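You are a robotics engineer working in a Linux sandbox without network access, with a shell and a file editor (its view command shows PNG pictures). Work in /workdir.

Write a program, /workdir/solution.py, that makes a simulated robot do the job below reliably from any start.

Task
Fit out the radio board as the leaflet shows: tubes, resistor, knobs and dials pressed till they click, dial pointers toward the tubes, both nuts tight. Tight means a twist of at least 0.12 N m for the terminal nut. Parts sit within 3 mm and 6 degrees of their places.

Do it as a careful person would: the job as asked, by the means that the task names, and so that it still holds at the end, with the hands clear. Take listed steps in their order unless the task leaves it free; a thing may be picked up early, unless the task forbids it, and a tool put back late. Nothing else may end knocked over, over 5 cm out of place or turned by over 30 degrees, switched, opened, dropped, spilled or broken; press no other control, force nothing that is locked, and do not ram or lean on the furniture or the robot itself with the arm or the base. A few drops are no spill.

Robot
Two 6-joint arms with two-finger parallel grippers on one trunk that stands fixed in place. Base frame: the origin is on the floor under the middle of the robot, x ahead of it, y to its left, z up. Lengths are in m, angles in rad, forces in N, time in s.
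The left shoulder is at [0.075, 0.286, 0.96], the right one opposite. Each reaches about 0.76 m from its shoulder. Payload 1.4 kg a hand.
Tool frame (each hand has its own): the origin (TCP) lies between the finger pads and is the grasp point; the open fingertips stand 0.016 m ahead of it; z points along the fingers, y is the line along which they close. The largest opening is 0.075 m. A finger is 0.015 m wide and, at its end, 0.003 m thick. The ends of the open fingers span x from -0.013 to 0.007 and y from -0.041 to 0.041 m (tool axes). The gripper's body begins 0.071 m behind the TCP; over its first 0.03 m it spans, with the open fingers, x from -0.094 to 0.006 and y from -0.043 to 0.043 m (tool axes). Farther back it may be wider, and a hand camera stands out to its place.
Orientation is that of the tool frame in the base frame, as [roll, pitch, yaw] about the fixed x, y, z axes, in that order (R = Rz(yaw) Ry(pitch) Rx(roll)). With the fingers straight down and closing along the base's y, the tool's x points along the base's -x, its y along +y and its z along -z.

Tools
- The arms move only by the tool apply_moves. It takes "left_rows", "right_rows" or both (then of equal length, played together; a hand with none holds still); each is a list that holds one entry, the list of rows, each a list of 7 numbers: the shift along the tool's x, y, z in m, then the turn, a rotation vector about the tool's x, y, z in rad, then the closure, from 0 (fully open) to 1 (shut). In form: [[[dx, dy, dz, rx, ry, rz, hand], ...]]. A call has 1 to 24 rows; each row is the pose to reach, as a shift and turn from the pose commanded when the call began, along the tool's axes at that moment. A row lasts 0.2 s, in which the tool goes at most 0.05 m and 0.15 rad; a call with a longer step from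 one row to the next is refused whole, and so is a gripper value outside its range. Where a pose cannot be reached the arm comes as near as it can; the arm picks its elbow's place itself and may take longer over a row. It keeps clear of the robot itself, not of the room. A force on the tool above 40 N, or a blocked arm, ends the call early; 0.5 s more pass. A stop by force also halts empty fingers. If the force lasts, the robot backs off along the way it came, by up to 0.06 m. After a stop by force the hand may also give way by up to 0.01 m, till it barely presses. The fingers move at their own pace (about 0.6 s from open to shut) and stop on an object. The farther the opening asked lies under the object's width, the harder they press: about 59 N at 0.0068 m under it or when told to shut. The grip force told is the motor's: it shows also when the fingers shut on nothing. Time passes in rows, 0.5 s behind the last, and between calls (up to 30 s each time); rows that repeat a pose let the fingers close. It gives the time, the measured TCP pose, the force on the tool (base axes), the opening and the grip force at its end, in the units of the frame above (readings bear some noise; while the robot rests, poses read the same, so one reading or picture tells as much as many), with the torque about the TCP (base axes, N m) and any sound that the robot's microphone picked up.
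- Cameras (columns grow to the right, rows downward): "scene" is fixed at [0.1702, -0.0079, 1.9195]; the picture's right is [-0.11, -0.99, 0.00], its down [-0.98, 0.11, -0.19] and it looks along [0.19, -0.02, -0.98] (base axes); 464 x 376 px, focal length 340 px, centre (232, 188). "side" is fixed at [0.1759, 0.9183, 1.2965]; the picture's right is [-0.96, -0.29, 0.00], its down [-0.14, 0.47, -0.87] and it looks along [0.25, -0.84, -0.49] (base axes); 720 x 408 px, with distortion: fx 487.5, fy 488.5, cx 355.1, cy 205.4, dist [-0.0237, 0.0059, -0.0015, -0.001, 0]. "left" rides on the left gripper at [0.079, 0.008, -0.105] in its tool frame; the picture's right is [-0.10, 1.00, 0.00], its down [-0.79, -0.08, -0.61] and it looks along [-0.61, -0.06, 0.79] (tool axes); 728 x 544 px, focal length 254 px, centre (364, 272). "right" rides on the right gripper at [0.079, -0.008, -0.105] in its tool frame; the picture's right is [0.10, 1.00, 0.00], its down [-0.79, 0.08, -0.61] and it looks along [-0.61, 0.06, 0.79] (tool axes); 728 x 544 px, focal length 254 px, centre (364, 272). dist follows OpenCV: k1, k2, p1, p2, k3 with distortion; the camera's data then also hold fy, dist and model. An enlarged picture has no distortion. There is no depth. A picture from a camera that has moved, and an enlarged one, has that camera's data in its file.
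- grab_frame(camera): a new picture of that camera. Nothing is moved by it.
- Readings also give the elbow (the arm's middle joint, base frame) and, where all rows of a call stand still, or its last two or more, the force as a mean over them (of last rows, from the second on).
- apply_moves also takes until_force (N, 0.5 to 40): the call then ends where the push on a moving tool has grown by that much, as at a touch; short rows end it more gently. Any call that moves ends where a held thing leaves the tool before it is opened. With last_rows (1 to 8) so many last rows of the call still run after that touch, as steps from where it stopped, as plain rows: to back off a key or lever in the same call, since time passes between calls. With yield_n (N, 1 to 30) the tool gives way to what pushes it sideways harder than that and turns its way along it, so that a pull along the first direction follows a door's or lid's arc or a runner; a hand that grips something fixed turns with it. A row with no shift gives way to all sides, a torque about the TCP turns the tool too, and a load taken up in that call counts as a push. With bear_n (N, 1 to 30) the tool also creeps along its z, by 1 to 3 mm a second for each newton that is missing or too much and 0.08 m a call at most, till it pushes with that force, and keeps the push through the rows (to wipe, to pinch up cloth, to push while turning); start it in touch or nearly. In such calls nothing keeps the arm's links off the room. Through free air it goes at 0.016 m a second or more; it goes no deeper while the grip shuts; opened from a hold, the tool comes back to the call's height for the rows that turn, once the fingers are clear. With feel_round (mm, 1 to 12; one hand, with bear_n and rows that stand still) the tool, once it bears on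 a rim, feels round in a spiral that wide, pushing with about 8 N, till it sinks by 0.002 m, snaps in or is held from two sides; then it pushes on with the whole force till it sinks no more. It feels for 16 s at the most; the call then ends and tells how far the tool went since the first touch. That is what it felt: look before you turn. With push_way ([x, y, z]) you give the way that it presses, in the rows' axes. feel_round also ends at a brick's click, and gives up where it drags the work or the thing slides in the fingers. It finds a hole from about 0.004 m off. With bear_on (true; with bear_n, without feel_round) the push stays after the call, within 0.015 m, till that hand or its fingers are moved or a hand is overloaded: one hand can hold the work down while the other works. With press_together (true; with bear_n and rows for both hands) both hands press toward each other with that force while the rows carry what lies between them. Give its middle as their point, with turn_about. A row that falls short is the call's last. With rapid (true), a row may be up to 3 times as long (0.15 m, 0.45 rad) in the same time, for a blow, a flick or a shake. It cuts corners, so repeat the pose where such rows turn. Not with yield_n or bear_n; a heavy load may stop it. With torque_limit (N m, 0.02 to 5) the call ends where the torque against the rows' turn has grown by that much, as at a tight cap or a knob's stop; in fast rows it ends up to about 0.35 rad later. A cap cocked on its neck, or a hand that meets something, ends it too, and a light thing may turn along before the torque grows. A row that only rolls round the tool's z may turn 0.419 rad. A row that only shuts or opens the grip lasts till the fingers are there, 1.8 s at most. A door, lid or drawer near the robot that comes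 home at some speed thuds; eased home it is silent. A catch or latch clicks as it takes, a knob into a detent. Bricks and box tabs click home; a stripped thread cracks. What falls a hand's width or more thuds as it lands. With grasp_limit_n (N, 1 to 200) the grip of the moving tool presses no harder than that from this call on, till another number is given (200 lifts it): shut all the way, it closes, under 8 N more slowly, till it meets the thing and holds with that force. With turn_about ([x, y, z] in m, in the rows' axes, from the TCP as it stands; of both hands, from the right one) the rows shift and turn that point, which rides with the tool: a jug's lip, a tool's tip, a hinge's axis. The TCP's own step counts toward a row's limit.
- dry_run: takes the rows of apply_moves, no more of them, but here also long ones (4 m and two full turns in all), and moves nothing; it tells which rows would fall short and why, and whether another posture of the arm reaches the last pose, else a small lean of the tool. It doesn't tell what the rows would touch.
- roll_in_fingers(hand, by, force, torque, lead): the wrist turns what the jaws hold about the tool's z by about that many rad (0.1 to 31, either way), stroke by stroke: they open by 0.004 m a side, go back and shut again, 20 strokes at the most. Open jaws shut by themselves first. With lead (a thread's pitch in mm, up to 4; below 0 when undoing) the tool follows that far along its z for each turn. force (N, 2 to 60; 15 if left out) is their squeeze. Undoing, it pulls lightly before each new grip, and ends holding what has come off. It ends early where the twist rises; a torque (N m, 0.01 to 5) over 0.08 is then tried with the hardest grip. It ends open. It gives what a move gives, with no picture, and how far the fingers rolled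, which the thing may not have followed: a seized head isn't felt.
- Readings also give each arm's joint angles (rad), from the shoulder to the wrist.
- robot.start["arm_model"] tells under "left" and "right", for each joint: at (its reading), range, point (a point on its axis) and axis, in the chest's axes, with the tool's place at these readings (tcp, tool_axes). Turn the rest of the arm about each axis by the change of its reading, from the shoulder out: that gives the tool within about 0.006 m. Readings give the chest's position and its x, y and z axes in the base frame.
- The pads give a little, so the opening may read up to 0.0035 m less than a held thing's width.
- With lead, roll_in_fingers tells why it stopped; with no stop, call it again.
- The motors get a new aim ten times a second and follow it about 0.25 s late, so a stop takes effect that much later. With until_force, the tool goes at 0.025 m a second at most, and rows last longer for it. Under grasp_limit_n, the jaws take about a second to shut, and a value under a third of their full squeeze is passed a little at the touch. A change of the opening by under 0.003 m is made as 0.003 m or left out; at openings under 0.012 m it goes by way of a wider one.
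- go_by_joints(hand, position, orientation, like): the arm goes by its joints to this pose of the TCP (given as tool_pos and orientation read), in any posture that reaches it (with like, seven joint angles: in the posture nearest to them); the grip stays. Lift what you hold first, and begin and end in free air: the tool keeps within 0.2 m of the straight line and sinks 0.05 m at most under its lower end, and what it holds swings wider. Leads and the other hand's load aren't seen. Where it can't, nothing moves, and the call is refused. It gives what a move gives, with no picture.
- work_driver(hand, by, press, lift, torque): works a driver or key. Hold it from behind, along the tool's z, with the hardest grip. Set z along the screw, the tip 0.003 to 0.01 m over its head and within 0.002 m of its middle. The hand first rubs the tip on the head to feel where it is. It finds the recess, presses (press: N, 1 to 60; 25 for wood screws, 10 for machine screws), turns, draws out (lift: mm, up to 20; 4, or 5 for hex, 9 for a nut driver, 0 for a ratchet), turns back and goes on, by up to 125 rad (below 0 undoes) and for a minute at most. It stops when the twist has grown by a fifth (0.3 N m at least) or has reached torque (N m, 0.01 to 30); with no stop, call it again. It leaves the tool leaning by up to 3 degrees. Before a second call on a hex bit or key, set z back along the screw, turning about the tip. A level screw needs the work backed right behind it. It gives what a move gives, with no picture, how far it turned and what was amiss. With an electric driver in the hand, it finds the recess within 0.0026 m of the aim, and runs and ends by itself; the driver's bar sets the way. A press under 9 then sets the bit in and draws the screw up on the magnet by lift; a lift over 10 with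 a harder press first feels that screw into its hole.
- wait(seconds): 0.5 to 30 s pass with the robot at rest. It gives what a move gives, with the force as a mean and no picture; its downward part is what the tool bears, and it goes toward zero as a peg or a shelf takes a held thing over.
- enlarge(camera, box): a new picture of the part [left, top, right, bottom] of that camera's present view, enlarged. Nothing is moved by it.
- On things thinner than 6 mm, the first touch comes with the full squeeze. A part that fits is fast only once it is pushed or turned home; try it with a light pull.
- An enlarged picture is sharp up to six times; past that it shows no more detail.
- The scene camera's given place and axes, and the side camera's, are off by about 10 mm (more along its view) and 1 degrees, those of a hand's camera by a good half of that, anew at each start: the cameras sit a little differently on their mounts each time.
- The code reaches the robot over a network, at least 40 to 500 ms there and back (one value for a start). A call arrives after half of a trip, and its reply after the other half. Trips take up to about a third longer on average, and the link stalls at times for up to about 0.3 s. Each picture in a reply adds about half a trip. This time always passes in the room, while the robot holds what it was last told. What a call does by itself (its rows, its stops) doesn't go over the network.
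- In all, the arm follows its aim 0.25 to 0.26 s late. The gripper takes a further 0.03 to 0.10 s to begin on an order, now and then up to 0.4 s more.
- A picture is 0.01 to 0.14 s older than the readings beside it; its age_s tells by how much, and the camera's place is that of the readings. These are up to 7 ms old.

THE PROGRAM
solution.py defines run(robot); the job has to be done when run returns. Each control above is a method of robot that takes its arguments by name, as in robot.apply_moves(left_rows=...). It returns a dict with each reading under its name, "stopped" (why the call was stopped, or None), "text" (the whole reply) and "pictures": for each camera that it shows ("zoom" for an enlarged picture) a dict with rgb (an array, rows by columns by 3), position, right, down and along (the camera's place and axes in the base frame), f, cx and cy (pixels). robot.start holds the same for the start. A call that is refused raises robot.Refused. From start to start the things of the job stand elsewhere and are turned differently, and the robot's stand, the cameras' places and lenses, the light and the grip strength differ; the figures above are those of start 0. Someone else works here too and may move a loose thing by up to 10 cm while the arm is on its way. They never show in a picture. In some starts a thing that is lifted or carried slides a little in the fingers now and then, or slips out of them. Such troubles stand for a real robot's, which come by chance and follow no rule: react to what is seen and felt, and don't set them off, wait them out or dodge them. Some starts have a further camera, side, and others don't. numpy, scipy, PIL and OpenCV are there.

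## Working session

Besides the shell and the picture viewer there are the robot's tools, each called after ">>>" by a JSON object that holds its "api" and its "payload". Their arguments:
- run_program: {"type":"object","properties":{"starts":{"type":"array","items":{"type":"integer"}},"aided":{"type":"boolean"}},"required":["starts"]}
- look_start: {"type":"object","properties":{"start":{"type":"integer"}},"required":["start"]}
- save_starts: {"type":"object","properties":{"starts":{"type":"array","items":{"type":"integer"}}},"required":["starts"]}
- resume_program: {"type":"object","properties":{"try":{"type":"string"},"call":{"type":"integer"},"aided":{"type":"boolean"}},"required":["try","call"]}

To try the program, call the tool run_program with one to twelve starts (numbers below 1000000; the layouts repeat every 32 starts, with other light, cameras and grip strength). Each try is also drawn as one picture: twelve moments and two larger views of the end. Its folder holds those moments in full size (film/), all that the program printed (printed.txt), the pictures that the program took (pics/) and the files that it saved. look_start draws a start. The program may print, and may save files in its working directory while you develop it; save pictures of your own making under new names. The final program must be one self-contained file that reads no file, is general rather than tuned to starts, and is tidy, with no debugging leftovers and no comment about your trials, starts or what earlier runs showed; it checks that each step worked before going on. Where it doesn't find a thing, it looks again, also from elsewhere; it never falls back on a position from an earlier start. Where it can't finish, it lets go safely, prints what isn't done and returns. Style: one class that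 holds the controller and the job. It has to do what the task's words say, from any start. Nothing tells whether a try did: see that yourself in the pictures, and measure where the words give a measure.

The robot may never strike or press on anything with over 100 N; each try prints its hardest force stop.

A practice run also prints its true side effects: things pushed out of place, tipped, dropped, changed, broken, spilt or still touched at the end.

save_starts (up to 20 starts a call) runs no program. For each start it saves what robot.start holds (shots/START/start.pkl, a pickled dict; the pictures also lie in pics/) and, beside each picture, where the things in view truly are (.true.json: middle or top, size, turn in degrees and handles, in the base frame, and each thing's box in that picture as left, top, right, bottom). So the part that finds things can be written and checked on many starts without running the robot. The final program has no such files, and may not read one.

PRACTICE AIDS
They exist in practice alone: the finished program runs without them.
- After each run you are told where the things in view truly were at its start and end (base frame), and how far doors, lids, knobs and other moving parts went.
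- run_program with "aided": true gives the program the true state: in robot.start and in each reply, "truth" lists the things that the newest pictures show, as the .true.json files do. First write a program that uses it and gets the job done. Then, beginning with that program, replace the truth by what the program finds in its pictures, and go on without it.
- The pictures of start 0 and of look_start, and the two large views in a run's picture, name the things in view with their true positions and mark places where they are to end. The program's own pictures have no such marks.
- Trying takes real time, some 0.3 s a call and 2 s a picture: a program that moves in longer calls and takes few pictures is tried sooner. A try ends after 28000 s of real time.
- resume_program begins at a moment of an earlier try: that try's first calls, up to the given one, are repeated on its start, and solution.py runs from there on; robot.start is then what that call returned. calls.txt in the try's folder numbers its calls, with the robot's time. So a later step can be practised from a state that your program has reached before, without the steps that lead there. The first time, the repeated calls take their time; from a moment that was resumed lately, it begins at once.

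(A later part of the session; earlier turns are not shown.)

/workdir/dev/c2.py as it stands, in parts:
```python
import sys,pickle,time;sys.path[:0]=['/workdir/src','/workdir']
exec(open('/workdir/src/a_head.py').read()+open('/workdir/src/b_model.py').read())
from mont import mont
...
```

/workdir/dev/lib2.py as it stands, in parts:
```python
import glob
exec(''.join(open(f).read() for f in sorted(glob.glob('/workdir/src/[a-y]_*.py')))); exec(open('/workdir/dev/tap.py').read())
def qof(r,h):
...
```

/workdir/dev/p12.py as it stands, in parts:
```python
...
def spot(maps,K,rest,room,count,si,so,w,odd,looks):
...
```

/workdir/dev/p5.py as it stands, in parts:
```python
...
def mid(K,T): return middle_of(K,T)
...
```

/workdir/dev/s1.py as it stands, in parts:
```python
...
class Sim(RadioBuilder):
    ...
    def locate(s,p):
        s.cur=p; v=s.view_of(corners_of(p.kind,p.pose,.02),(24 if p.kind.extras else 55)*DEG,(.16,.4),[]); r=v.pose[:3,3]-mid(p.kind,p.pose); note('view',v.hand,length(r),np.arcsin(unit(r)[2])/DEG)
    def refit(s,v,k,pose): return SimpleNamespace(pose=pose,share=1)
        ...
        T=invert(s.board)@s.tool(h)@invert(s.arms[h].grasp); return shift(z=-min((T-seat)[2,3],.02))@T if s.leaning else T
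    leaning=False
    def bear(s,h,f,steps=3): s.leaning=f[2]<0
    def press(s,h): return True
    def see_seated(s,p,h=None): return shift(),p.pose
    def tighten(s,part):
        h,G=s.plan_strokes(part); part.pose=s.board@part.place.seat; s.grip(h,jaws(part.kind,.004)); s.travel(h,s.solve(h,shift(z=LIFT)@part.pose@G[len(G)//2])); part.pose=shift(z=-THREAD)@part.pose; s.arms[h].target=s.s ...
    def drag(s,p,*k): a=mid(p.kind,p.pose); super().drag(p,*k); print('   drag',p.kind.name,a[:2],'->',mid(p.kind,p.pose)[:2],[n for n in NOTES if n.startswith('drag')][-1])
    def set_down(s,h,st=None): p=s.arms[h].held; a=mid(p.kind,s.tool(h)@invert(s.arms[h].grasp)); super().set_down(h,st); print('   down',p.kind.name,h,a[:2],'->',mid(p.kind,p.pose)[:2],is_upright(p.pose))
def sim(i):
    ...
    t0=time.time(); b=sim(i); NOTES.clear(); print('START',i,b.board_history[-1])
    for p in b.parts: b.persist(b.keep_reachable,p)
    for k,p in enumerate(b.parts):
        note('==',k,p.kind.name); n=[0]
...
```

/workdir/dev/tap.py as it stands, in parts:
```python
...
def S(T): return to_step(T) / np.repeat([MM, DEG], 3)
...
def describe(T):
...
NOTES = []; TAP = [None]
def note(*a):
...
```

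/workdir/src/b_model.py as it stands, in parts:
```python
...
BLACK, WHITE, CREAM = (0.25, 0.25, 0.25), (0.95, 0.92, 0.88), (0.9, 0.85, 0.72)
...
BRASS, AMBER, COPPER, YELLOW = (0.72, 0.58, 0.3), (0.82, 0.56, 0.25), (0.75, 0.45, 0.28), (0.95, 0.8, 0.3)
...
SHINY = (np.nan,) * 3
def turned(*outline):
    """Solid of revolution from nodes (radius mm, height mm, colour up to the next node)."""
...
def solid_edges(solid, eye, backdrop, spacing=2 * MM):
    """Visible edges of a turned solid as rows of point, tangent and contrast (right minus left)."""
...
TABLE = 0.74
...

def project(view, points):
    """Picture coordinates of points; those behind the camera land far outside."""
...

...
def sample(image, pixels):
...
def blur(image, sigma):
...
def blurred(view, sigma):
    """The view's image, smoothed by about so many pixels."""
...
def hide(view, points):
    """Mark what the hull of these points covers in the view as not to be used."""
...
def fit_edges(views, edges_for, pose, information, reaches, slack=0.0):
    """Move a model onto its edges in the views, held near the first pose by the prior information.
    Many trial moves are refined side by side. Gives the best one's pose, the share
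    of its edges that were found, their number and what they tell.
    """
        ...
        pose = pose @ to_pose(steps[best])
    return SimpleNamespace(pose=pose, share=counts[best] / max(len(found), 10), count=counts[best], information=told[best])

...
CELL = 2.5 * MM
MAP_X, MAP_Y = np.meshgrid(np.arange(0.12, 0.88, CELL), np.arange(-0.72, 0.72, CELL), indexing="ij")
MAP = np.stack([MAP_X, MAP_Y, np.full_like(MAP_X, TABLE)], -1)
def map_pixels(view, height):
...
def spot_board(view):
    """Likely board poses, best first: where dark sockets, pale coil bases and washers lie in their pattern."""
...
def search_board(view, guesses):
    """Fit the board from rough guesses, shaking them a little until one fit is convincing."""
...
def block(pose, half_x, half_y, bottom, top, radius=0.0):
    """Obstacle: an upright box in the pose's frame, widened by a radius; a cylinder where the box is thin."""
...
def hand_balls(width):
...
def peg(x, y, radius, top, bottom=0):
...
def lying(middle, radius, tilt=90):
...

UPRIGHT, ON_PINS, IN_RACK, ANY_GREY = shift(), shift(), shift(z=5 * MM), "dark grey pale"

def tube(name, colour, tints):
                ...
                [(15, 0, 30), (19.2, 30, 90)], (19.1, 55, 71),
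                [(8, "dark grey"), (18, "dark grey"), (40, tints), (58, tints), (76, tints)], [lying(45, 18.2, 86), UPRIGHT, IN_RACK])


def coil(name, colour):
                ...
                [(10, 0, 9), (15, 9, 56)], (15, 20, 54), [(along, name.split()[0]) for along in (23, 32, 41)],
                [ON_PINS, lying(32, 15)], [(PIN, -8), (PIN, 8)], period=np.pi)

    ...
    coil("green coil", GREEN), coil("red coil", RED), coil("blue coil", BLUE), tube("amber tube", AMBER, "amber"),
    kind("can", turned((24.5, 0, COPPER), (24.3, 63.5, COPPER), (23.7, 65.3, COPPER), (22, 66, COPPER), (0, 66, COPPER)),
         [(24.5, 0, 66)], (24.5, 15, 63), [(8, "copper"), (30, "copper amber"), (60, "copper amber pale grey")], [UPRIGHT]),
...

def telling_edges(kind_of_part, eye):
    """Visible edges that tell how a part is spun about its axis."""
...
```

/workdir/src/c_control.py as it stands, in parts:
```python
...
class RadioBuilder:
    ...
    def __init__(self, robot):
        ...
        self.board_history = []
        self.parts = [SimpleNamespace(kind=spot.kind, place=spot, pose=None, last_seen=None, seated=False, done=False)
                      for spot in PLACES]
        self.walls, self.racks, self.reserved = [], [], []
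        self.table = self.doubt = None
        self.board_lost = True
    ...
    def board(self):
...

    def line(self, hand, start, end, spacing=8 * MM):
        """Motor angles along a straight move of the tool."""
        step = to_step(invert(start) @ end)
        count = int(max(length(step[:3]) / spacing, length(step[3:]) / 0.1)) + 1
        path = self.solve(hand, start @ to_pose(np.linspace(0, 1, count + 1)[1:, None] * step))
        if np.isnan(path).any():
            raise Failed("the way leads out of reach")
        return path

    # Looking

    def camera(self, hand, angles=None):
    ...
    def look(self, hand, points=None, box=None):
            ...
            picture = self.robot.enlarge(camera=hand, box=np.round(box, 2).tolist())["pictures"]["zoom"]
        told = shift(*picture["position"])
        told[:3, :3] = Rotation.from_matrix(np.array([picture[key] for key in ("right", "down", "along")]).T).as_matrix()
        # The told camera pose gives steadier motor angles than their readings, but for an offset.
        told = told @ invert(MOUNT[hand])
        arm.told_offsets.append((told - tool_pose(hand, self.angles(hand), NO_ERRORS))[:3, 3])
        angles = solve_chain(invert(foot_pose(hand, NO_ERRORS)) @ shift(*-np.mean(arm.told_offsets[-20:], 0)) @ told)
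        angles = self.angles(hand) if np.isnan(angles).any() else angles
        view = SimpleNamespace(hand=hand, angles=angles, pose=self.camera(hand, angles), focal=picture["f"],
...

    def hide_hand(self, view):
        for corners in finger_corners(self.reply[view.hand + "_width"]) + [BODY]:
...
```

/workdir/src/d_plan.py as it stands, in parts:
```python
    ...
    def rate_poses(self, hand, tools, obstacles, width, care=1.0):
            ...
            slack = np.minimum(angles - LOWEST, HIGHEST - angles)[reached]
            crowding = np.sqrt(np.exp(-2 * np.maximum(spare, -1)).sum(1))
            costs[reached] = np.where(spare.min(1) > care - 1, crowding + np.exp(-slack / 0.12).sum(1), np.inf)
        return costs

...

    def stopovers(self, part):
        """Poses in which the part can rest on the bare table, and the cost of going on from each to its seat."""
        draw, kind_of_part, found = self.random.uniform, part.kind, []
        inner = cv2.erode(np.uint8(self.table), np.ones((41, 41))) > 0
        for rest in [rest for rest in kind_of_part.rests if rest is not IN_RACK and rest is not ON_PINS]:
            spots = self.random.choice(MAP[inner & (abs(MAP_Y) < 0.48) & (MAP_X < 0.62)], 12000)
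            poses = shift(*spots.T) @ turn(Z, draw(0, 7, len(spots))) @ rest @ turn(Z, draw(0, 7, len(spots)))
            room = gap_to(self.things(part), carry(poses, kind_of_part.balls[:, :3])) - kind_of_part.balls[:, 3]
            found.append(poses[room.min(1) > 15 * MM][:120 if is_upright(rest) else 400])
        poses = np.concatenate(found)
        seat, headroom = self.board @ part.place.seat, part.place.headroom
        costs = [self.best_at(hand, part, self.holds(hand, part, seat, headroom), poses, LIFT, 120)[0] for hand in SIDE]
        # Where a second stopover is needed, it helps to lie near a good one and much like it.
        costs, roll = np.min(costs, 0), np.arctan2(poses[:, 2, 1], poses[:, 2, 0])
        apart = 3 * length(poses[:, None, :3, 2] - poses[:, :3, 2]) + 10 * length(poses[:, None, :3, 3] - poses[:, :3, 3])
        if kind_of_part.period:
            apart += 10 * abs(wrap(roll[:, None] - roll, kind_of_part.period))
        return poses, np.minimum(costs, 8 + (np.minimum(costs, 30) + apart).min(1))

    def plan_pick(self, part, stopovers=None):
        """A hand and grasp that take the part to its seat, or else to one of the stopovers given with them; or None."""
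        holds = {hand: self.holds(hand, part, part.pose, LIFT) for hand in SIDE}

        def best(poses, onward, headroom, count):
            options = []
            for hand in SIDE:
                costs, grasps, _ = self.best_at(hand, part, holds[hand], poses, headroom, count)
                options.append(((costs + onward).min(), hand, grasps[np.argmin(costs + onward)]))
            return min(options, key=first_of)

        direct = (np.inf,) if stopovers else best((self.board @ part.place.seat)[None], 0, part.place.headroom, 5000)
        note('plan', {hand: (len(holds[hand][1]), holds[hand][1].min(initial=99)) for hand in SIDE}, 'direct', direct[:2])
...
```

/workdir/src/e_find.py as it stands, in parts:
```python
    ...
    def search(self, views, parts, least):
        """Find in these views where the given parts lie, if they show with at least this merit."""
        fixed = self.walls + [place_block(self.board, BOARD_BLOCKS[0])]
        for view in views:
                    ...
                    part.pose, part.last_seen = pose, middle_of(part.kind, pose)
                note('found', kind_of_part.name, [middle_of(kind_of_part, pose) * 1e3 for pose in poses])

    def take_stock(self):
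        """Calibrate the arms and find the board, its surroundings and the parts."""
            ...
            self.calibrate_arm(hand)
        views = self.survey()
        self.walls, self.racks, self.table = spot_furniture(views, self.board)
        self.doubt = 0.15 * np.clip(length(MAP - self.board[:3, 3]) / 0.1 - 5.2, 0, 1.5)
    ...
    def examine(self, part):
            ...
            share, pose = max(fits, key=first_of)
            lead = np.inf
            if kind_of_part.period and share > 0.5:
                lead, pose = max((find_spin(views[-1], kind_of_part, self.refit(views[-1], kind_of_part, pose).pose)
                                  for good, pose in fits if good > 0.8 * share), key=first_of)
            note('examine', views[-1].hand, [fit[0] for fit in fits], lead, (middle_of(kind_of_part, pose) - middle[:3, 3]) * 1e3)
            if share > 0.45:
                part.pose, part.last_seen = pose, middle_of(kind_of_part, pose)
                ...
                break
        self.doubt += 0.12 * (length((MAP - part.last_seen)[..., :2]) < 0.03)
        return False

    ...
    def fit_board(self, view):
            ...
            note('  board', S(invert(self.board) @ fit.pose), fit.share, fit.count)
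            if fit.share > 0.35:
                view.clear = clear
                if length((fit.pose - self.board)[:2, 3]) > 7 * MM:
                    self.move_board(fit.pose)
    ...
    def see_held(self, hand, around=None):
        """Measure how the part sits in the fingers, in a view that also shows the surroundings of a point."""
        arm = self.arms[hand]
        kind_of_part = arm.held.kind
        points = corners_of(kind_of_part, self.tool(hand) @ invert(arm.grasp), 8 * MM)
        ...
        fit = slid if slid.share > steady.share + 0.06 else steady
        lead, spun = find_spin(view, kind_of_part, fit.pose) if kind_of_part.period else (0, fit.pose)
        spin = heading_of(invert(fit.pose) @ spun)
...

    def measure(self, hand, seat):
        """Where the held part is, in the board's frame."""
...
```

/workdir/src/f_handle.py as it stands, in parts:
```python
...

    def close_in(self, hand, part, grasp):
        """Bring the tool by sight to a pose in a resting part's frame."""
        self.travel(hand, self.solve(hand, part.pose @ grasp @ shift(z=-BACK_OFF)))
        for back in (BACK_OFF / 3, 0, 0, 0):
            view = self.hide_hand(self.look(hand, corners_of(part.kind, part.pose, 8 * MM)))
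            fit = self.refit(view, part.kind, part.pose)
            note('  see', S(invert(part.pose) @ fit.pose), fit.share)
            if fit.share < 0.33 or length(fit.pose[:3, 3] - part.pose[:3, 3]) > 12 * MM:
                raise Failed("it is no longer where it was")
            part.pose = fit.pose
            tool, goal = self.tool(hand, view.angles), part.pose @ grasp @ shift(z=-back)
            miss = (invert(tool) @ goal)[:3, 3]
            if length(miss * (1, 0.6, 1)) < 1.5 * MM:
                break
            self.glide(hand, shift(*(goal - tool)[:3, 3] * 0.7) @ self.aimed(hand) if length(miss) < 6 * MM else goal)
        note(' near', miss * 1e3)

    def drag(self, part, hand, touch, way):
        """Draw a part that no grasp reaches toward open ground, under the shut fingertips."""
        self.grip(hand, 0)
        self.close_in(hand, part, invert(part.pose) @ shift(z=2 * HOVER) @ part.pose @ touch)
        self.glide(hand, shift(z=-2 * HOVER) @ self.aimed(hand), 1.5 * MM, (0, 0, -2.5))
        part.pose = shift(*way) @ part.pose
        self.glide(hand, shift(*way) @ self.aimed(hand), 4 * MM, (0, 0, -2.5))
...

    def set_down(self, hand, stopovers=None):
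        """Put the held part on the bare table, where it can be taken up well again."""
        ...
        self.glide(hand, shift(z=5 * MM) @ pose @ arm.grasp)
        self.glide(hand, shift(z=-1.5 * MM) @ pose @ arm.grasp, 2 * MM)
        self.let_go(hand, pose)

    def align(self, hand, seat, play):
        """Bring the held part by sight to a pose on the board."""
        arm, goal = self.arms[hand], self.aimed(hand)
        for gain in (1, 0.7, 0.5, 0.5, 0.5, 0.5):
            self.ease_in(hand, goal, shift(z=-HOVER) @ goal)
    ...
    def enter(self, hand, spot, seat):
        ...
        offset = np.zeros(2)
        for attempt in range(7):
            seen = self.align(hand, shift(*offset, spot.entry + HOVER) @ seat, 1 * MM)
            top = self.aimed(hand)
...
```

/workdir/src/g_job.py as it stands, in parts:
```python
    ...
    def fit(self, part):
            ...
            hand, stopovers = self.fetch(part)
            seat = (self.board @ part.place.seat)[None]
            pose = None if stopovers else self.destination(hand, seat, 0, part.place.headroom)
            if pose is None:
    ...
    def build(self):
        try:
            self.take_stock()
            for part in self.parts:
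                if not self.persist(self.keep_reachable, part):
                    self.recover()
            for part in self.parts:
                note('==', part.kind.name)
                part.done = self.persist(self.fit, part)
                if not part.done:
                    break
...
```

```bash
cd /workdir; cp -r src tmp/src_v5; cat > tmp/ed.py <<'E'
import re
def sub(f,a,b,n=1):
    p='/workdir/src/'+f; s=open(p).read(); assert s.count(a)>=1,(f,a); assert n==0 or s.count(a)==n,(f,a,s.count(a)); open(p,'w').write(s.replace(a,b))
def method(f,name,new):
    """replace a whole def (method or function)"""
    p='/workdir/src/'+f; s=open(p).read(); m=re.search(r'^( *)def '+name+r'\(',s,re.M); assert m,(f,name); ind=m[1]
    e=re.compile(r'\n\n+(?='+ind+r'\S)' if not ind else r'\n\n+(?= {0,4}\S)').search(s,m.end()); end=e.start() if e else len(s.rstrip('\n'))
    open(p,'w').write(s[:m.start()]+new.strip('\n')+s[end:])
E
cat > tmp/e1.py <<'E'
exec(open('/workdir/tmp/ed.py').read())
B='b_model.py'
sub(B,'''    return SimpleNamespace(pose=pose, share=counts[best] / max(len(found), 10), count=counts[best], information=told[best])''',
'''    return SimpleNamespace(pose=pose, share=counts[best] / max(len(found), 10), count=counts[best], sought=len(found),
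                           information=told[best])''')
sub(B,"of its edges that were found, their number and what they tell.","of its edges that were found, their number, the number sought and what they tell.")
method(B,'kind','''
def kind(name, solid, bands, grip, looks, rests, tilts, extras=(), marks=np.zeros((0, 9)), period=0.0):
    """A kind of part, covered by bands and held by its grip band; each is radius, bottom and top in mm.

    Rests are the poses in which it is laid out. Tilts (degrees) are all at which it stays on a level top,
    each with how far off it may be let go. Extras are further solids with their x in mm.
    The period is the turn after which it looks the same.
    """
    balls = [(0, 0, height, radius) for radius, bottom, top in bands for height in
             np.linspace(bottom + min(radius, top - bottom) / 2, top - min(radius, top - bottom) / 2, 3)]
    return SimpleNamespace(name=name, solid=solid, extras=extras, marks=marks, period=period, grip=np.array(grip) * MM,
                           looks=looks, rests=rests, tilts=np.array(list(tilts.items())) * DEG,
                           blocks=[peg(0, 0, radius, top, bottom) for radius, bottom, top in bands],
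                           balls=np.array(balls) * MM, height=bands[-1][2] * MM, radius=max(bands)[0] * MM)
''')
sub(B,'''UPRIGHT, ON_PINS, IN_RACK, ANY_GREY = shift(), shift(), shift(z=5 * MM), "dark grey pale"''','''def laid(kind_of_part, tilt):
    """Pose of a part that touches a level top at this tilt, with its middle over the origin."""
    tilt = np.asarray(tilt, float)
    radius, height = np.vstack([kind_of_part.solid.nodes] + [solid.nodes + (abs(x) * MM, 0)
                                                             for solid, x in kind_of_part.extras]).T
    lowest = (height * np.cos(tilt)[..., None] - radius * abs(np.sin(tilt))[..., None]).min(-1)
    return shift(-kind_of_part.height / 2 * np.sin(tilt), 0, -lowest) @ turn(Y, tilt)


UPRIGHT, IN_RACK, ANY_GREY = shift(), shift(z=5 * MM), "dark grey pale"''')
sub(B,'''(76, tints)], [lying(45, 18.2, 86), UPRIGHT, IN_RACK])''','''(76, tints)],
                [lying(45, 18.2, 86), UPRIGHT, IN_RACK], {86: 0, 0: 0})''')
sub(B,'''[ON_PINS, lying(32, 15)], [(PIN, -8), (PIN, 8)], period=np.pi)''','''[UPRIGHT, lying(32, 15)], {90: 0, 0: 0, 180: 0}, [(PIN, -8), (PIN, 8)], period=np.pi)''')
s=open('/workdir/src/'+B).read(); a=s.index('    kind("can"'); b=s.index('def telling_edges')
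s=s[:a]+'''    kind("can", turned((0, 0, BLACK), (22.5, 0, COPPER), (24.5, 0, COPPER), (24.3, 63.5, COPPER), (23.7, 65.3, COPPER),
                       (22, 66, COPPER), (0, 66, COPPER)), [(24.5, 0, 66)], (24.5, 15, 63),
         [(8, "copper"), (30, "copper amber"), (60, "copper amber pale grey")], [UPRIGHT], {0: 15, 90: 15, 180: 0}),
    kind("dial", turned((24, 0, BLACK), (24, 2.5, BLACK), (14.7, 7, BLACK), (14.7, 21.5, BLACK), (14, 23.3, BLACK),
                        (12.2, 24, BLACK), (0, 24, BLACK)), [(24, 0, 4), (19, 0, 6), (14.7, 6, 24)], (15, 8, 22),
         [(9, "dark grey")], [UPRIGHT], {0: 48, 116: 12, 180: 0}, marks=DIAL_MARKS, period=2 * np.pi),
    tube("silvered tube", SHINY, ANY_GREY),
    kind("knob", turned((0, 0, BLACK), (3.2, 0, CREAM), (12.45, 0, CREAM), (12.4, 17, CREAM), (11.4, 18.8, CREAM),
                        (9.7, 19.5, CREAM), (0, 19.5, CREAM)), [(12.5, 0, 19.5)], (12.5, 2, 17.5),
         [(9, "pale grey"), (17, "pale grey")], [UPRIGHT], {0: 32, 90: 22, 180: 0}),
    kind("nut", turned((0, 0, BLACK), (3.3, 0, BRASS), (7.8, 0, BRASS), (7.8, 4.5, BRASS), (11.3, 4.5, BRASS),
                       (11.3, 12, BRASS), (10.6, 13, BRASS), (3.3, 13, BLACK), (0, 13, BLACK)), [(11.5, 0, 13)],
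         (11.4, 4.5, 13), [(9, "yellow amber pale grey")], [UPRIGHT], {0: 25, 90: 17, 180: 0}),
    kind("resistor", turned((5, 0, SHINY), (5, 7.2, YELLOW), (5, 36.8, SHINY), (5, 44, SHINY), (0, 44, SHINY)),
         [(5, 0, 44)], (5, 10, 34), [(3, ANY_GREY), (12, "yellow"), (22, "yellow"), (32, "yellow"), (41, ANY_GREY)],
         [lying(22, 5)], {90: 0}))}


'''+s[b:]
open('/workdir/src/'+B,'w').write(s)

open('/workdir/src/b_search.py','a').write('''

def spot_changes(before, after, table):
    """Points over the table, clearest first, at which something shows in a fixed view that was not there before."""
    old, new = blurred(before, 0.7), blurred(after, 0.7)
    new = new * np.median(old / new, (0, 1))
    near = np.ones((3, 3))
    change = length(np.maximum(np.maximum(new - cv2.dilate(old, near), cv2.erode(old, near) - new), 0))
    change = np.minimum(change, 0.15) * (before.clear & after.clear == 255)
    level = blur(sample(change, map_pixels(after, TABLE + 0.025)), 7 * MM / CELL) * table
    points = []
    while level.max() > 0.008 and len(points) < 4:
        at = np.unravel_index(level.argmax(), level.shape)
        blob = cv2.connectedComponents(np.uint8(level > 0.4 * level[at]))[1]
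        points.append(np.average(MAP[blob == blob[at]], 0, level[blob == blob[at]]) + (0, 0, 0.025))
        level = level * (cv2.dilate(np.uint8(blob == blob[at]), np.ones((13, 13))) == 0)
    return points


def overlap(kind_of_part, poses, things):
    """How deep the core of a part at these poses lies in other things."""
    core = np.minimum(kind_of_part.balls[:, 3], kind_of_part.height / 4)
    return (core - gap_to(things, carry(poses, kind_of_part.balls[:, :3]))).max(-1)


def find_pose(views, kind_of_part, point, things):
    """Share and pose of a part that lies anyhow near a point: on the table, on other things or against them."""
    def edges_for(eye):
        return solid_edges(kind_of_part.solid, eye, np.array(SHINY), max(kind_of_part.radius / 7, 1.5 * MM))

    def refine(pose, spreads, reaches):
        return fit_edges(views, edges_for, pose, resting(kind_of_part, pose, *spreads), reaches, 0.7 * MM)

    def merit(fit):
        return fit.count - 0.4 * fit.sought if overlap(kind_of_part, fit.pose, things) < 3 * MM else -np.inf

    poses = []
    for x, y in np.array([(0, 0), (1, 0), (-1, 0), (0, 1), (0, -1)]) * 11 * MM + point[:2]:
        for tilt in np.arange(0, 181, 30) * DEG:
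            for yaw in np.linspace(0, 2 * np.pi, max(1, round(11 * np.sin(tilt))), endpoint=False) + len(poses):
                raised = shift(x, y, TABLE + np.arange(20) * 3 * MM) @ turn(Z, yaw) @ laid(kind_of_part, tilt)
                poses.append(raised[np.argmax(overlap(kind_of_part, raised, things) < 0)])
    for spreads, reaches, kept in (((10, 6, 12, 12), (14, 8), 50), ((5, 4, 8, 8), (7, 4), 20), ((3, 3, 5, 5), (4, 2), 10)):
        fits = sorted((refine(pose, spreads, reaches) for pose in poses), key=merit, reverse=True)[:kept]
        poses = [fit.pose for fit in fits]
    options = [(merit(fit), fit.share, fit.pose) for fit in fits]
    for pose in poses:
        place = shift(*middle_of(kind_of_part, pose)[:2], TABLE) @ turn(Z, np.arctan2(pose[1, 2], pose[0, 2]))
        for tilt in kind_of_part.tilts[:, 0]:
            fit = refine(place @ laid(kind_of_part, tilt), (4, 1, 0.4, 8), (7, 4, 2))
            options.append((merit(fit) + 0.04 * fit.sought, fit.share, fit.pose))
    return max(options, key=first_of)[1:]
''')

C='c_control.py'
sub(C,"self.table = self.doubt = None","self.table = self.doubt = self.scene = self.scene_pose = None")
method(C,'line','''
    def line(self, hand, start, end, spacing=8 * MM):
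        """Motor angles along a straight move of the tool; near full reach, where the joints race, in smaller steps."""
        step, ends = to_step(invert(start) @ end), self.solve(hand, np.array([start, end]))
        bend = np.nan_to_num(ends[1, 2] - ends[0, 2])
        count = int(max(length(step[:3]) / spacing, length(step[3:]) / 0.1, abs(bend) / (4 * spacing))) + 1
        path = self.solve(hand, start @ to_pose(np.linspace(0, 1, count + 1)[1:, None] * step))
        if np.isnan(path).any():
            raise Failed("the way leads out of reach")
        return path
''')
sub(C,'''        told = shift(*picture["position"])
        told[:3, :3] = Rotation.from_matrix(np.array([picture[key] for key in ("right", "down", "along")]).T).as_matrix()
        # The told camera pose gives steadier motor angles than their readings, but for an offset.
        told = told @ invert(MOUNT[hand])
''','''        view = to_view(picture)
        # The told camera pose gives steadier motor angles than their readings, but for an offset.
        told = view.pose @ invert(MOUNT[hand])
''')
s=open('/workdir/src/'+C).read(); a=s.index('        angles = self.angles(hand) if np.isnan(angles).any() else angles'); b=s.index('    def hide_hand')
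s=s[:a]+'''        view.hand, view.angles = hand, self.angles(hand) if np.isnan(angles).any() else angles
        view.pose = self.camera(hand, view.angles)
        return view

'''+s[b:]
open('/workdir/src/'+C,'w').write(s)
sub(B,'def project(view, points):','''def to_view(picture):
    """A picture's colours, its camera as told and a mask of the pixels that may be used."""
    pose = shift(*picture["position"])
    pose[:3, :3] = Rotation.from_matrix(np.array([picture[key] for key in ("right", "down", "along")]).T).as_matrix()
    clear = np.zeros(picture["rgb"].shape[:2], np.uint8)
    clear[3:-3, 3:-3] = 255
    return SimpleNamespace(pose=pose, focal=picture["f"], centre=np.array([picture["cx"], picture["cy"]]), clear=clear,
                           image=np.sqrt(picture["rgb"].astype(np.float32) / 255 + 0.01), smoothed={})


def project(view, points):''')

D='d_plan.py'
sub(D,'''            crowding = np.sqrt(np.exp(-2 * np.maximum(spare, -1)).sum(1))
            costs[reached] = np.where(spare.min(1) > care - 1, crowding + np.exp(-slack / 0.12).sum(1), np.inf)''',
'''            crowding = np.sqrt(np.exp(-2 * np.maximum(spare, -1)).sum(1))
            strain = 2 * np.exp(-slack / 0.1).sum(1) + (np.maximum(0.85 - angles[reached, 2], 0) / 0.17) ** 2
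            costs[reached] = np.where(spare.min(1) > care - 1, crowding + strain, np.inf)''')
method(D,'stopovers','''
    def stopovers(self, part):
        """Poses in which the part can be left on the bare table, and the cost of going on from each to its seat.

        Some are tipped, so that the part settles into a rest that the hand could not turn it to.
        """
        draw, kind_of_part, places, rests = self.random.uniform, part.kind, [], []
        inner = cv2.erode(np.uint8(self.table), np.ones((41, 41))) > 0
        for tilt, leeway in kind_of_part.tilts[kind_of_part.tilts[:, 0] < np.pi]:
            spots = self.random.choice(MAP[inner & (abs(MAP_Y) < 0.48) & (MAP_X < 0.62)], 12000)
            spots = shift(*spots.T) @ turn(Z, draw(0, 7, len(spots)))
            balls = carry(spots @ laid(kind_of_part, tilt), kind_of_part.balls[:, :3])
            room = gap_to(self.things(part), balls) - kind_of_part.balls[:, 3]
            places += list(spots[room.min(1) > 15 * MM][:300 if tilt else 120])
            rests += [(tilt, leeway)] * (len(places) - len(rests))
        places, (tilts, leeways), spins = np.array(places), np.array(rests).T, turn(Z, draw(0, 7, len(places)))
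        poses = places @ laid(kind_of_part, tilts) @ spins
        seat, headroom = self.board @ part.place.seat, part.place.headroom
        costs = [self.best_at(hand, part, self.holds(hand, part, seat, headroom), poses, LIFT, 120)[0] for hand in SIDE]
        # Where a second stopover is needed, it helps to lie near a good one and much like it.
        costs, roll = np.min(costs, 0), np.arctan2(poses[:, 2, 1], poses[:, 2, 0])
        apart = 3 * length(poses[:, None, :3, 2] - poses[:, :3, 2]) + 10 * length(poses[:, None, :3, 3] - poses[:, :3, 3])
        if kind_of_part.period:
            apart += 10 * abs(wrap(roll[:, None] - roll, kind_of_part.period)) * np.outer(tilts > 0, tilts > 0)
        costs = np.minimum(costs, 8 + (np.minimum(costs, 30) + apart).min(1))
        # A coil stands on its pins only just.
        costs += 8 * bool(kind_of_part.extras) * (tilts == 0)
        chosen, tips = np.tile(np.flatnonzero(leeways), 2), draw(0.3, 1, 2 * np.count_nonzero(leeways))
        tipped = places[chosen] @ laid(kind_of_part, tilts[chosen] + tips * leeways[chosen]) @ spins[chosen]
        return np.concatenate([poses, tipped]), np.r_[costs, costs[chosen] + 2 + 3 * tips ** 2]
''')

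E_='e_find.py'
sub(E_,'''        views = self.survey()
        self.walls''','''        self.calibrate_scene()
        views = self.survey()
        self.walls''')
sub(E_,'''    def take_stock(self):''','''    def calibrate_scene(self):
        """Correct the fixed camera's pose by how it sees the board."""
        whole = to_view(self.robot.start["pictures"]["scene"])
        middle, size = project(whole, self.board[:3, 3]), np.array(whole.clear.shape[::-1])
        corner = np.clip(middle - size / 5, 0, 0.6 * size)
        box = np.round(np.r_[corner, corner + 0.4 * size], 2).tolist()
        view = to_view(self.robot.enlarge(camera="scene", box=box)["pictures"]["zoom"])
        fit = search_board(view, [self.board] + spot_board(view)[:3])
        note('scene', fit and (fit.share, S(invert(self.board) @ fit.pose)))
        close = fit and abs(heading_of(invert(self.board) @ fit.pose)) < 10 * DEG
        self.scene_pose = self.board @ invert(fit.pose) @ whole.pose if close else whole.pose

    def overview(self):
        """The fixed camera's view of the table, with both arms parked."""
        for hand in SIDE:
            self.park(hand)
        view = to_view(self.robot.grab_frame(camera="scene")["pictures"]["scene"])
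        view.pose = self.scene_pose
        for hand in SIDE:
            for centre, radius in zip(*self.balls(hand, PARKED, OPENING)):
                hide(view, square_round(centre, radius))
        return view

    def take_stock(self):''')
sub(E_,'''            lead = np.inf
            if kind_of_part.period and share > 0.5:
                lead, pose = max((find_spin(views[-1], kind_of_part, self.refit(views[-1], kind_of_part, pose).pose)
                                  for good, pose in fits if good > 0.8 * share), key=first_of)
''','''            lead = np.inf
            if kind_of_part.period and share > 0.5 and pose[2, 2] > -0.3:
                lead, spun = max((find_spin(views[-1], kind_of_part, self.refit(views[-1], kind_of_part, pose).pose)
                                  for good, pose in fits if good > 0.8 * share), key=first_of)
                pose = spun if lead > 1 else pose
''')
method(E_,'locate','''
    def likely_places(self, part):
        """Where to look for a lost part: at what has changed, where it was last, round there and then everywhere."""
        before, self.scene = self.scene, self.overview()
        if part.last_seen is not None:
            below = np.r_[part.last_seen[:2], TABLE + 0.025]
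            changes = spot_changes(before, self.scene, self.table)
            note('changes', [point * 1e3 for point in changes])
            yield from sorted(changes, key=lambda point: length((point - part.origin)[:2]) < 0.025)[:3]
            yield below
            views = []
            for _ in range(3):
                views.append(self.view_of(square_round(below, 0.13), 70 * DEG, (0.28, 0.45), views))
            if self.search(views, [part], 0.5):
                yield part.last_seen
        for _ in range(3):
            if self.search(self.survey(), [part], 0.3):
                yield part.last_seen
        raise Failed("it is not to be found")

    def identify(self, part, point):
        """Look at a point from three sides; gives the part's pose if it lies there, in whatever way, or else None."""
        part.pose, views, reach = None, [], part.kind.height / 2 + 15 * MM
        things = self.things()
        self.reserved = [block(shift(*point), 0, 0, -0.05, 0.03, reach)]
        with suppress(Failed):
            for elevation in (60, 40, 40):
                views.append(self.view_of(square_round(point, reach + 20 * MM), elevation * DEG, (0.18, 0.4), views))
        self.reserved = []
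        share, pose = find_pose(views, part.kind, point, things) if len(views) > 1 else (0, None)
        note('identify', point * 1e3, share, pose is not None and (middle_of(part.kind, pose) * 1e3, np.arccos(pose[2, 2].clip(-1, 1)) / DEG))
        self.doubt += 0.12 * (length((MAP - point)[..., :2]) < 0.03) * (share < 0.5)
        return pose if share > 0.5 else None

    def locate(self, part):
        """Make sure where and how a loose part lies."""
        places = self.likely_places(part)
        while part.pose is None or not self.examine(part):
            part.pose = self.identify(part, next(places))
        part.origin = part.last_seen
''')
sub(E_,'''        self.doubt += 0.12 * (length((MAP - part.last_seen)[..., :2]) < 0.03)
''','')
sub(E_,'''        """Find in these views where the given parts lie, if they show with at least this merit."""
''','''        """Find in these views where the given parts lie, if they show with at least this merit; tells whether all do."""
''')
sub(E_,'''                note('found', kind_of_part.name, [middle_of(kind_of_part, pose) * 1e3 for pose in poses])
''','''                note('found', kind_of_part.name, [middle_of(kind_of_part, pose) * 1e3 for pose in poses])
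        return all(part.pose is not None for part in parts)
''')
sub(E_,'''        before, self.scene = self.scene, self.overview()
''','''        before, self.scene, part.pose = self.scene, self.overview(), None
''')
sub(E_,'''            if fit.share > 0.35:
                view.clear = clear
''','''            if fit.share > 0.35 or fit.sought < 40:
                view.clear = clear
                if fit.share <= 0.35:
                    return self.board
''')
sub(E_,'''find_spin(view, kind_of_part, fit.pose) if kind_of_part.period else (0, fit.pose)''','''find_spin(view, kind_of_part, fit.pose) if len(kind_of_part.marks) else (0, fit.pose)''')
sub(E_,'''    def measure(self, hand, seat):''','''    def posture_to_show(self, hand):
        """Motor angles that turn the foot of the held part toward the camera of the other, parked hand."""
        arm, draw, count = self.arms[hand], self.random.uniform, 20000
        camera, foot = self.camera(OTHER[hand], PARKED), invert(arm.grasp)
        rays = unit(np.c_[draw(-1.15, 1.15, count), draw(-0.85, -0.2, count), np.ones(count)])
        tools = shift(*carry(camera, rays * draw(0.2, 0.34, (count, 1))).T) @ to_pose(
            np.c_[0 * rays, Rotation.random(count, self.random).as_rotvec()]) @ arm.grasp
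        angles, sight = self.solve(hand, tools), unit((arm.grasp @ invert(tools) @ camera)[:, :3, 3])
        costs = (6 * abs(np.arccos(-sight[:, 2]) - 35 * DEG) + 0.4 * length(angles - arm.target)
                 + np.exp(-np.minimum(angles - LOWEST, HIGHEST - angles) / 0.12).sum(1))
        best = np.argsort(costs)[:min(np.isfinite(costs).sum(), 300)]
        lines, balls = carry(foot, sight[best, None] * np.linspace(0.02, 0.2, 10)[:, None]), hand_balls(arm.width)
        free = (((length(lines[:, :, None] - balls[:, :3]) - balls[:, 3]).min((1, 2)) > 12 * MM)
                & (self.clearances(hand, angles[best], self.obstacles(hand)).min(1) > 30 * MM))
        if not free.any():
            raise Failed("there is no way to show its pins")
        return angles[best[free][0]]

    def see_pins(self, hand):
        """Measure the spin of a held coil with the other hand's camera: from its own, the coil hides its pins."""
        arm = self.arms[hand]
        kind_of_part = arm.held.kind
        for _ in range(3):
            self.travel(hand, self.posture_to_show(hand))
            pose = self.tool(hand) @ invert(arm.grasp)
            view = self.hide_hand(self.look(OTHER[hand], corners_of(kind_of_part, pose, 15 * MM)))
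            fit = fit_edges([view], lambda eye: solid_edges(kind_of_part.solid, eye, np.array(SHINY), 1.5 * MM), pose,
                            resting(kind_of_part, pose, 6, 6, 2, 2), (14, 9, 5, 3, 1.5, 1), 0.3 * MM)
            lead, spun = find_spin(view, kind_of_part, fit.pose)
            spin = turn(Z, -heading_of(invert(pose) @ spun))
            note('pins', S(invert(pose) @ fit.pose), fit.share, lead, heading_of(spin) / DEG)
            if fit.share > 0.4 and lead > 4:
                arm.grasp, arm.first_grasp = spin @ arm.grasp, spin @ arm.first_grasp
                return

    def measure(self, hand, seat):''')
sub(C,"pose=None, last_seen=None, seated=False, done=False)\n                      for spot in PLACES]","pose=None, last_seen=None, origin=np.zeros(3),\n                                      seated=False, done=False) for spot in PLACES]")

F='f_handle.py'
method(F,'close_in','''
    def close_in(self, hand, part, grasp):
        """Bring the tool by sight to a pose in a resting part's frame, going on only while it is in line."""
        back, lead = BACK_OFF, np.zeros(3)
        goal = part.pose @ grasp @ shift(z=-back)
        self.travel(hand, self.solve(hand, goal))
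        for _ in range(6):
            view = self.hide_hand(self.look(hand, corners_of(part.kind, part.pose, 8 * MM)))
            fit = self.refit(view, part.kind, part.pose)
            if fit.share < 0.33 or length(fit.pose[:3, 3] - part.pose[:3, 3]) > 12 * MM:
                raise Failed("it is no longer where it was")
            part.pose, tool = fit.pose, self.tool(hand, view.angles)
            miss = (invert(tool) @ part.pose @ grasp @ shift(z=-back))[:3, 3]
            note('  see', fit.share, back * 1e3, miss * 1e3, lead * 1e3)
            if not back and length(miss * (1, 0.6, 1)) < 1.7 * MM:
                return
            lead += 0.6 * (invert(tool) @ goal)[:3, 3] * (not back, 1, not back)
            back = max(back - 2 * BACK_OFF / 3, 0) if abs(miss[1]) < 0.6 * GAP else back
            goal = part.pose @ grasp @ shift(z=-back)
            self.glide(hand, goal @ shift(*lead))
        if back:
            raise Failed("the hand does not get in line with it")
''')
sub(F,'''        self.glide(hand, shift(z=-1.5 * MM) @ pose @ arm.grasp, 2 * MM)
        self.let_go(hand, pose)
''','''        self.glide(hand, shift(z=-1.5 * MM) @ pose @ arm.grasp, 2 * MM)
        self.let_go(hand, pose)
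        note('down', np.arccos(pose[2, 2].clip(-1, 1)) / DEG, describe(pose @ arm.grasp))
        if abs(np.cos(part.kind.tilts[:, 0]) - pose[2, 2]).min() > 1e-4:
            self.park(hand)
            part.pose = None
''')
sub(F,'''        arm = self.arms[hand]
        pose = self.destination(hand, *(stopovers or self.stopovers(arm.held)), LIFT)''','''        arm, part = self.arms[hand], self.arms[hand].held
        pose = self.destination(hand, *(stopovers or self.stopovers(part)), LIFT)''')
sub(F,'''        for attempt in range(7):
            seen = self.align(hand, shift(*offset, spot.entry + HOVER) @ seat, 1 * MM)''','''        for attempt, spin in enumerate(np.array([0, 0, 4, -4, 0, 8, -8]) * DEG * bool(spot.kind.extras)):
            seen = self.align(hand, shift(*offset, spot.entry + HOVER) @ seat @ turn(Z, spin), 1 * MM)''')
G='g_job.py'
sub(G,'''            seat = (self.board @ part.place.seat)[None]
''','''            if part.kind.extras:
                self.see_pins(hand)
            seat = (self.board @ part.place.seat)[None]
''')
sub(G,'''            self.take_stock()
            for part''','''            self.take_stock()
            self.scene = self.overview()
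            for part''')
sub(G,'''                note('==', part.kind.name)
''','''                note('==', part.kind.name)
                self.scene = self.overview()
''')
E
python tmp/e1.py && cat src/[a-y]_*.py > tmp/all.py && python -m py_compile tmp/all.py && python -m pyflakes tmp/all.py 2>&1 | grep -v "note\|'S'\|describe" | head; cat dev/p5.py | head -30
```

```text
python3.13: No module named pyflakes
exec(open('dev/sv.py').read())
IDS=list(range(15))+[16,19]
NAME={'silvered amplifier tube':'silvered tube','amber detector tube':'amber tube','copper shield can':'can','tuning dial':'dial','rheostat knob':'knob','terminal nut':'nut'}
WANT={k:sum(p.kind.name==k for p in PLACES) for k in KINDS}
def mid(K,T): return middle_of(K,T)
class Dummy:
    start={h+'_joint angles':[0,0,0,1.5,1,1.57,0] for h in SIDE}; Refused=KeyError
def offline(i):
    D,V,B=survey(i); V=[v for v in V if v.tag=='survey']; b=RadioBuilder(Dummy()); b.board_history=[D['board'][-1]]
    for h in SIDE: b.arms[h].errors=D['arms'][h].errors; b.arms[h].target=PARKED
    f=f'tmp/furn{i}.pkl'
    if not os.path.exists(f): pickle.dump(spot_furniture(V,B),open(f,'wb'))
    b.walls,b.racks,b.table=pickle.load(open(f,'rb')); b.doubt=0.15 * np.clip(length(MAP - b.board[:3, 3]) / 0.1 - 5.2, 0, 1.5)
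    return b,V
```

```bash
cd /workdir; cat > tmp/e2.py <<'E'
exec(open('/workdir/tmp/ed.py').read())
sub('b_search.py','(before.clear & after.clear == 255)','((before.clear & after.clear) == 255)')
sub('b_model.py','{0: 25, 90: 17, 180: 0}','{0: 25, 90: 20, 180: 0}')
E
python tmp/e2.py; python - <<'E'
s=open('/workdir/dev/s1.py').read()
s=s.replace("""        s.cur=p; v=""","""        if p.pose is None:
            T=s.left; t=np.arccos(T[2,2].clip(-1,1)); t=max(x for x in p.kind.tilts[:,0] if x<t+1e-3); pl=shift(*mid(p.kind,T)[:2],TABLE)@turn(Z,np.arctan2(T[1,2],T[0,2]))
            p.pose=pl@laid(p.kind,t)@turn(Z,1.0)
        s.cur=p; v=""")
s=s.replace("    leaning=False\n","""    leaning=False
    def let_go(s,h,pose): s.left=pose; super().let_go(h,pose)
    def see_pins(s,h):
        q=s.posture_to_show(h); s.travel(h,q); note('show',q)
""")
s=s.replace("""'->',mid(p.kind,p.pose)[:2],is_upright(p.pose))""","""'->',mid(p.kind,s.left)[:2],[n for n in NOTES if n.startswith('down')][-1])""")
s=s.replace("""    for p in b.parts: b.persist(b.keep_reachable,p)
""","""    if os.environ.get('FLIP'):
        for k,p in enumerate(b.parts):
            if p.kind.name in('can','nut','knob','dial') or k==6: p.pose=shift(*mid(p.kind,p.pose)[:2],TABLE)@turn(Z,k)@laid(p.kind,p.kind.tilts[2 if k%2==0 else 1,0])
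    for p in b.parts: b.persist(b.keep_reachable,p)
""").replace("n[0]>4","n[0]>5")
open('/workdir/dev/s1.py','w').write(s)
E
export OMP_NUM_THREADS=1; (FLIP=1 timeout 550 python dev/s1.py 0 11 > tmp/o1.txt 2>&1 &); timeout 550 python dev/s1.py 8 5 3 > tmp/o2.txt 2>&1; sleep 20; cat tmp/o1.txt tmp/o2.txt; grep -h '!!' tmp/notes{0,11,8,5,3}.txt | sort | uniq -c
```

```text
START 0 [ 0.43 -0.05 -1.57]
   down dial right [ 0.6  -0.14] -> [ 0.35 -0.3 ] down 116.00 lean 32 to 53 cam 32 tilt 3
   down silvered tube left [0.29 0.22] -> [0.3  0.28] down 86.00 lean 11 to -83 cam -11 tilt -4
   down silvered tube left [0.26 0.03] -> [0.3  0.23] down 86.00 lean 18 to 94 cam -18 tilt 2
red coil: there is no way to show its pins
   down red coil left [ 0.59 -0.03] -> [0.32 0.2 ] down 90.00 lean 37 to 70 cam -36 tilt -6
   down red coil left [ 0.24 -0.19] -> [0.45 0.43] down 90.00 lean 13 to 52 cam -2 tilt 13
   down can left [0.39 0.28] -> [0.38 0.28] down 90.00 lean 49 to 42 cam 49 tilt 4
   drag nut [ 0.72 -0.33] -> [ 0.63 -0.28] drag 7.23 right lean 39 to -13 cam 0 tilt 39 [-88.1 47.1 0.0]
   down nut right [ 0.63 -0.28] -> [ 0.39 -0.47] down 90.00 lean 4 to -88 cam -2 tilt -3
   down nut right [ 0.66 -0.51] -> [ 0.42 -0.42] down 101.53 lean 33 to -109 cam -33 tilt -2
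   down nut right [ 0.41 -0.42] -> [0.36 0.23] down 90.00 lean 38 to 72 cam 37 tilt 5
   down knob right [ 0.67 -0.33] -> [0.36 0.21] down 97.77 lean 33 to 89 cam 33 tilt -5
   down knob right [ 0.29 -0.48] -> [ 0.44 -0.37] down 101.81 lean 46 to 21 cam 46 tilt 3
   down knob right [ 0.43 -0.37] -> [ 0.61 -0.41] down 25.99 lean 48 to -34 cam 48 tilt 4
   down dial right [ 0.35 -0.3 ] -> [ 0.39 -0.44] down 38.32 lean 49 to 24 cam 49 tilt 1
   drag dial [ 0.41 -0.51] -> [ 0.4  -0.42] drag 3.40 right lean 31 to -64 cam 0 tilt -31 [-13.0 93.3 0.0]
   drag dial [ 0.4  -0.42] -> [ 0.42 -0.32] drag -0.54 right lean 29 to -109 cam 0 tilt -29 [22.3 92.7 0.0]
   drag dial [ 0.42 -0.32] -> [ 0.4  -0.28] drag -1.70 right lean 30 to -51 cam 30 tilt 0 [-18.3 45.5 0.0]
   drag dial [ 0.4  -0.28] -> [ 0.42 -0.3 ] drag -1.07 right lean 29 to 107 cam 0 tilt 29 [20.7 -17.6 0.0]
   drag dial [ 0.42 -0.3 ] -> [ 0.41 -0.27] drag -1.88 right lean 29 to -40 cam 29 tilt 0 [-13.2 23.8 0.0]
dial: no grasp reaches it
   drag dial [ 0.41 -0.27] -> [ 0.38 -0.27] drag -1.06 right lean 29 to -6 cam 29 tilt 0 [-25.8 1.2 0.0]
   drag dial [ 0.38 -0.27] -> [ 0.4  -0.31] drag -0.33 right lean 29 to 128 cam 0 tilt 29 [21.5 -36.1 0.0]
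   drag dial [ 0.4  -0.31] -> [ 0.42 -0.28] drag -1.83 right lean 30 to -113 cam 0 tilt -30 [17.3 25.4 0.0]
   drag dial [ 0.42 -0.28] -> [ 0.4  -0.28] drag -1.58 right lean 31 to 1 cam 31 tilt 0 [-25.0 -3.1 0.0]
   drag dial [ 0.4  -0.28] -> [ 0.42 -0.31] drag -0.88 right lean 31 to 114 cam 0 tilt 31 [20.0 -23.9 0.0]
dial: no grasp reaches it
   drag dial [ 0.42 -0.31] -> [ 0.41 -0.28] drag -2.00 right lean 29 to -57 cam 29 tilt 0 [-6.8 26.4 0.0]
   drag dial [ 0.41 -0.28] -> [ 0.39 -0.27] drag -1.16 right lean 30 to -31 cam 30 tilt 0 [-22.9 15.5 0.0]
   drag dial [ 0.39 -0.27] -> [ 0.37 -0.28] drag -0.36 right lean 29 to 30 cam 29 tilt 0 [-20.6 -15.6 0.0]
   drag dial [ 0.37 -0.28] -> [ 0.41 -0.3 ] drag -0.79 right lean 30 to 125 cam 0 tilt 30 [47.1 -21.1 0.0]
   drag dial [ 0.41 -0.3 ] -> [ 0.4  -0.28] drag -1.58 right lean 31 to -53 cam 31 tilt 0 [-14.0 26.9 0.0]
dial: no grasp reaches it
   drag dial [ 0.4  -0.28] -> [ 0.41 -0.3 ] drag -0.94 right lean 31 to 91 cam 0 tilt 31 [7.8 -24.5 0.0]
   drag dial [ 0.41 -0.3 ] -> [ 0.42 -0.28] drag -1.82 right lean 30 to -113 cam 0 tilt -30 [11.9 22.9 0.0]
   drag dial [ 0.42 -0.28] -> [ 0.39 -0.28] drag -1.45 right lean 30 to -15 cam 30 tilt 0 [-25.4 -1.0 0.0]
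   drag dial [ 0.39 -0.28] -> [ 0.42 -0.3 ] drag -0.86 right lean 33 to 108 cam 0 tilt 33 [26.0 -21.8 0.0]
   drag dial [ 0.42 -0.3 ] -> [ 0.4  -0.28] drag -1.56 right lean 29 to -23 cam 29 tilt 0 [-19.5 23.1 0.0]
dial: no grasp reaches it
   FAILED 16 dial [ 0.41 -0.51] [-0. -0. -1.]
   time 115
START 8 [ 0.5   0.05 -1.56]
   down silvered tube left [0.67 0.23] -> [ 0.35 -0.13] down 86.00 lean 30 to -56 cam 28 tilt 8
   drag silvered tube [0.78 0.45] -> [0.69 0.41] drag 12.23 left lean 68 to 27 cam 0 tilt -68 [-88.4 -41.2 0.0]
   down silvered tube left [0.69 0.41] -> [ 0.37 -0.22] down 86.00 lean 41 to -81 cam 41 tilt 1
   down amber tube left [0.32 0.21] -> [0.35 0.16] down 86.00 lean 1 to -18 cam 0 tilt -1
   down dial right [ 0.66 -0.07] -> [ 0.4  -0.26] down 0.00 lean 49 to -48 cam 49 tilt 0
   time 33
START 5 [ 0.31 -0.05  1.7 ]
   down silvered tube left [0.33 0.38] -> [0.3  0.43] down 86.00 lean 8 to -82 cam -7 tilt 2
   down silvered tube left [0.64 0.34] -> [0.46 0.03] down 86.00 lean 39 to -95 cam 39 tilt -3
   down amber tube left [0.56 0.06] -> [0.56 0.38] down 0.00 lean 61 to -21 cam 61 tilt 0
   down resistor right [ 0.32 -0.31] -> [ 0.41 -0.44] down 90.00 lean 3 to -125 cam -3 tilt 0
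   time 31
START 3 [ 0.39  0.02 -1.56]
   down silvered tube left [0.3  0.47] -> [0.54 0.46] down 86.00 lean 16 to 94 cam -14 tilt 7
   drag silvered tube [0.2  0.31] -> [0.23 0.23] drag 7.45 left lean 30 to 80 cam 30 tilt 0 [35.4 -80.2 0.0]
   drag silvered tube [0.23 0.23] -> [0.23 0.29] drag 6.47 left lean 49 to -78 cam 49 tilt 0 [1.1 58.7 0.0]
   drag silvered tube [0.23 0.29] -> [0.22 0.32] drag 5.87 left lean 32 to -80 cam 32 tilt -0 [-11.4 28.1 0.0]
   drag silvered tube [0.22 0.32] -> [0.23 0.27] drag 6.69 left lean 29 to 71 cam 29 tilt -0 [7.1 -43.3 0.0]
   down amber tube left [0.56 0.17] -> [0.58 0.3 ] down 86.00 lean 9 to -27 cam -5 tilt -8
   time 35
```

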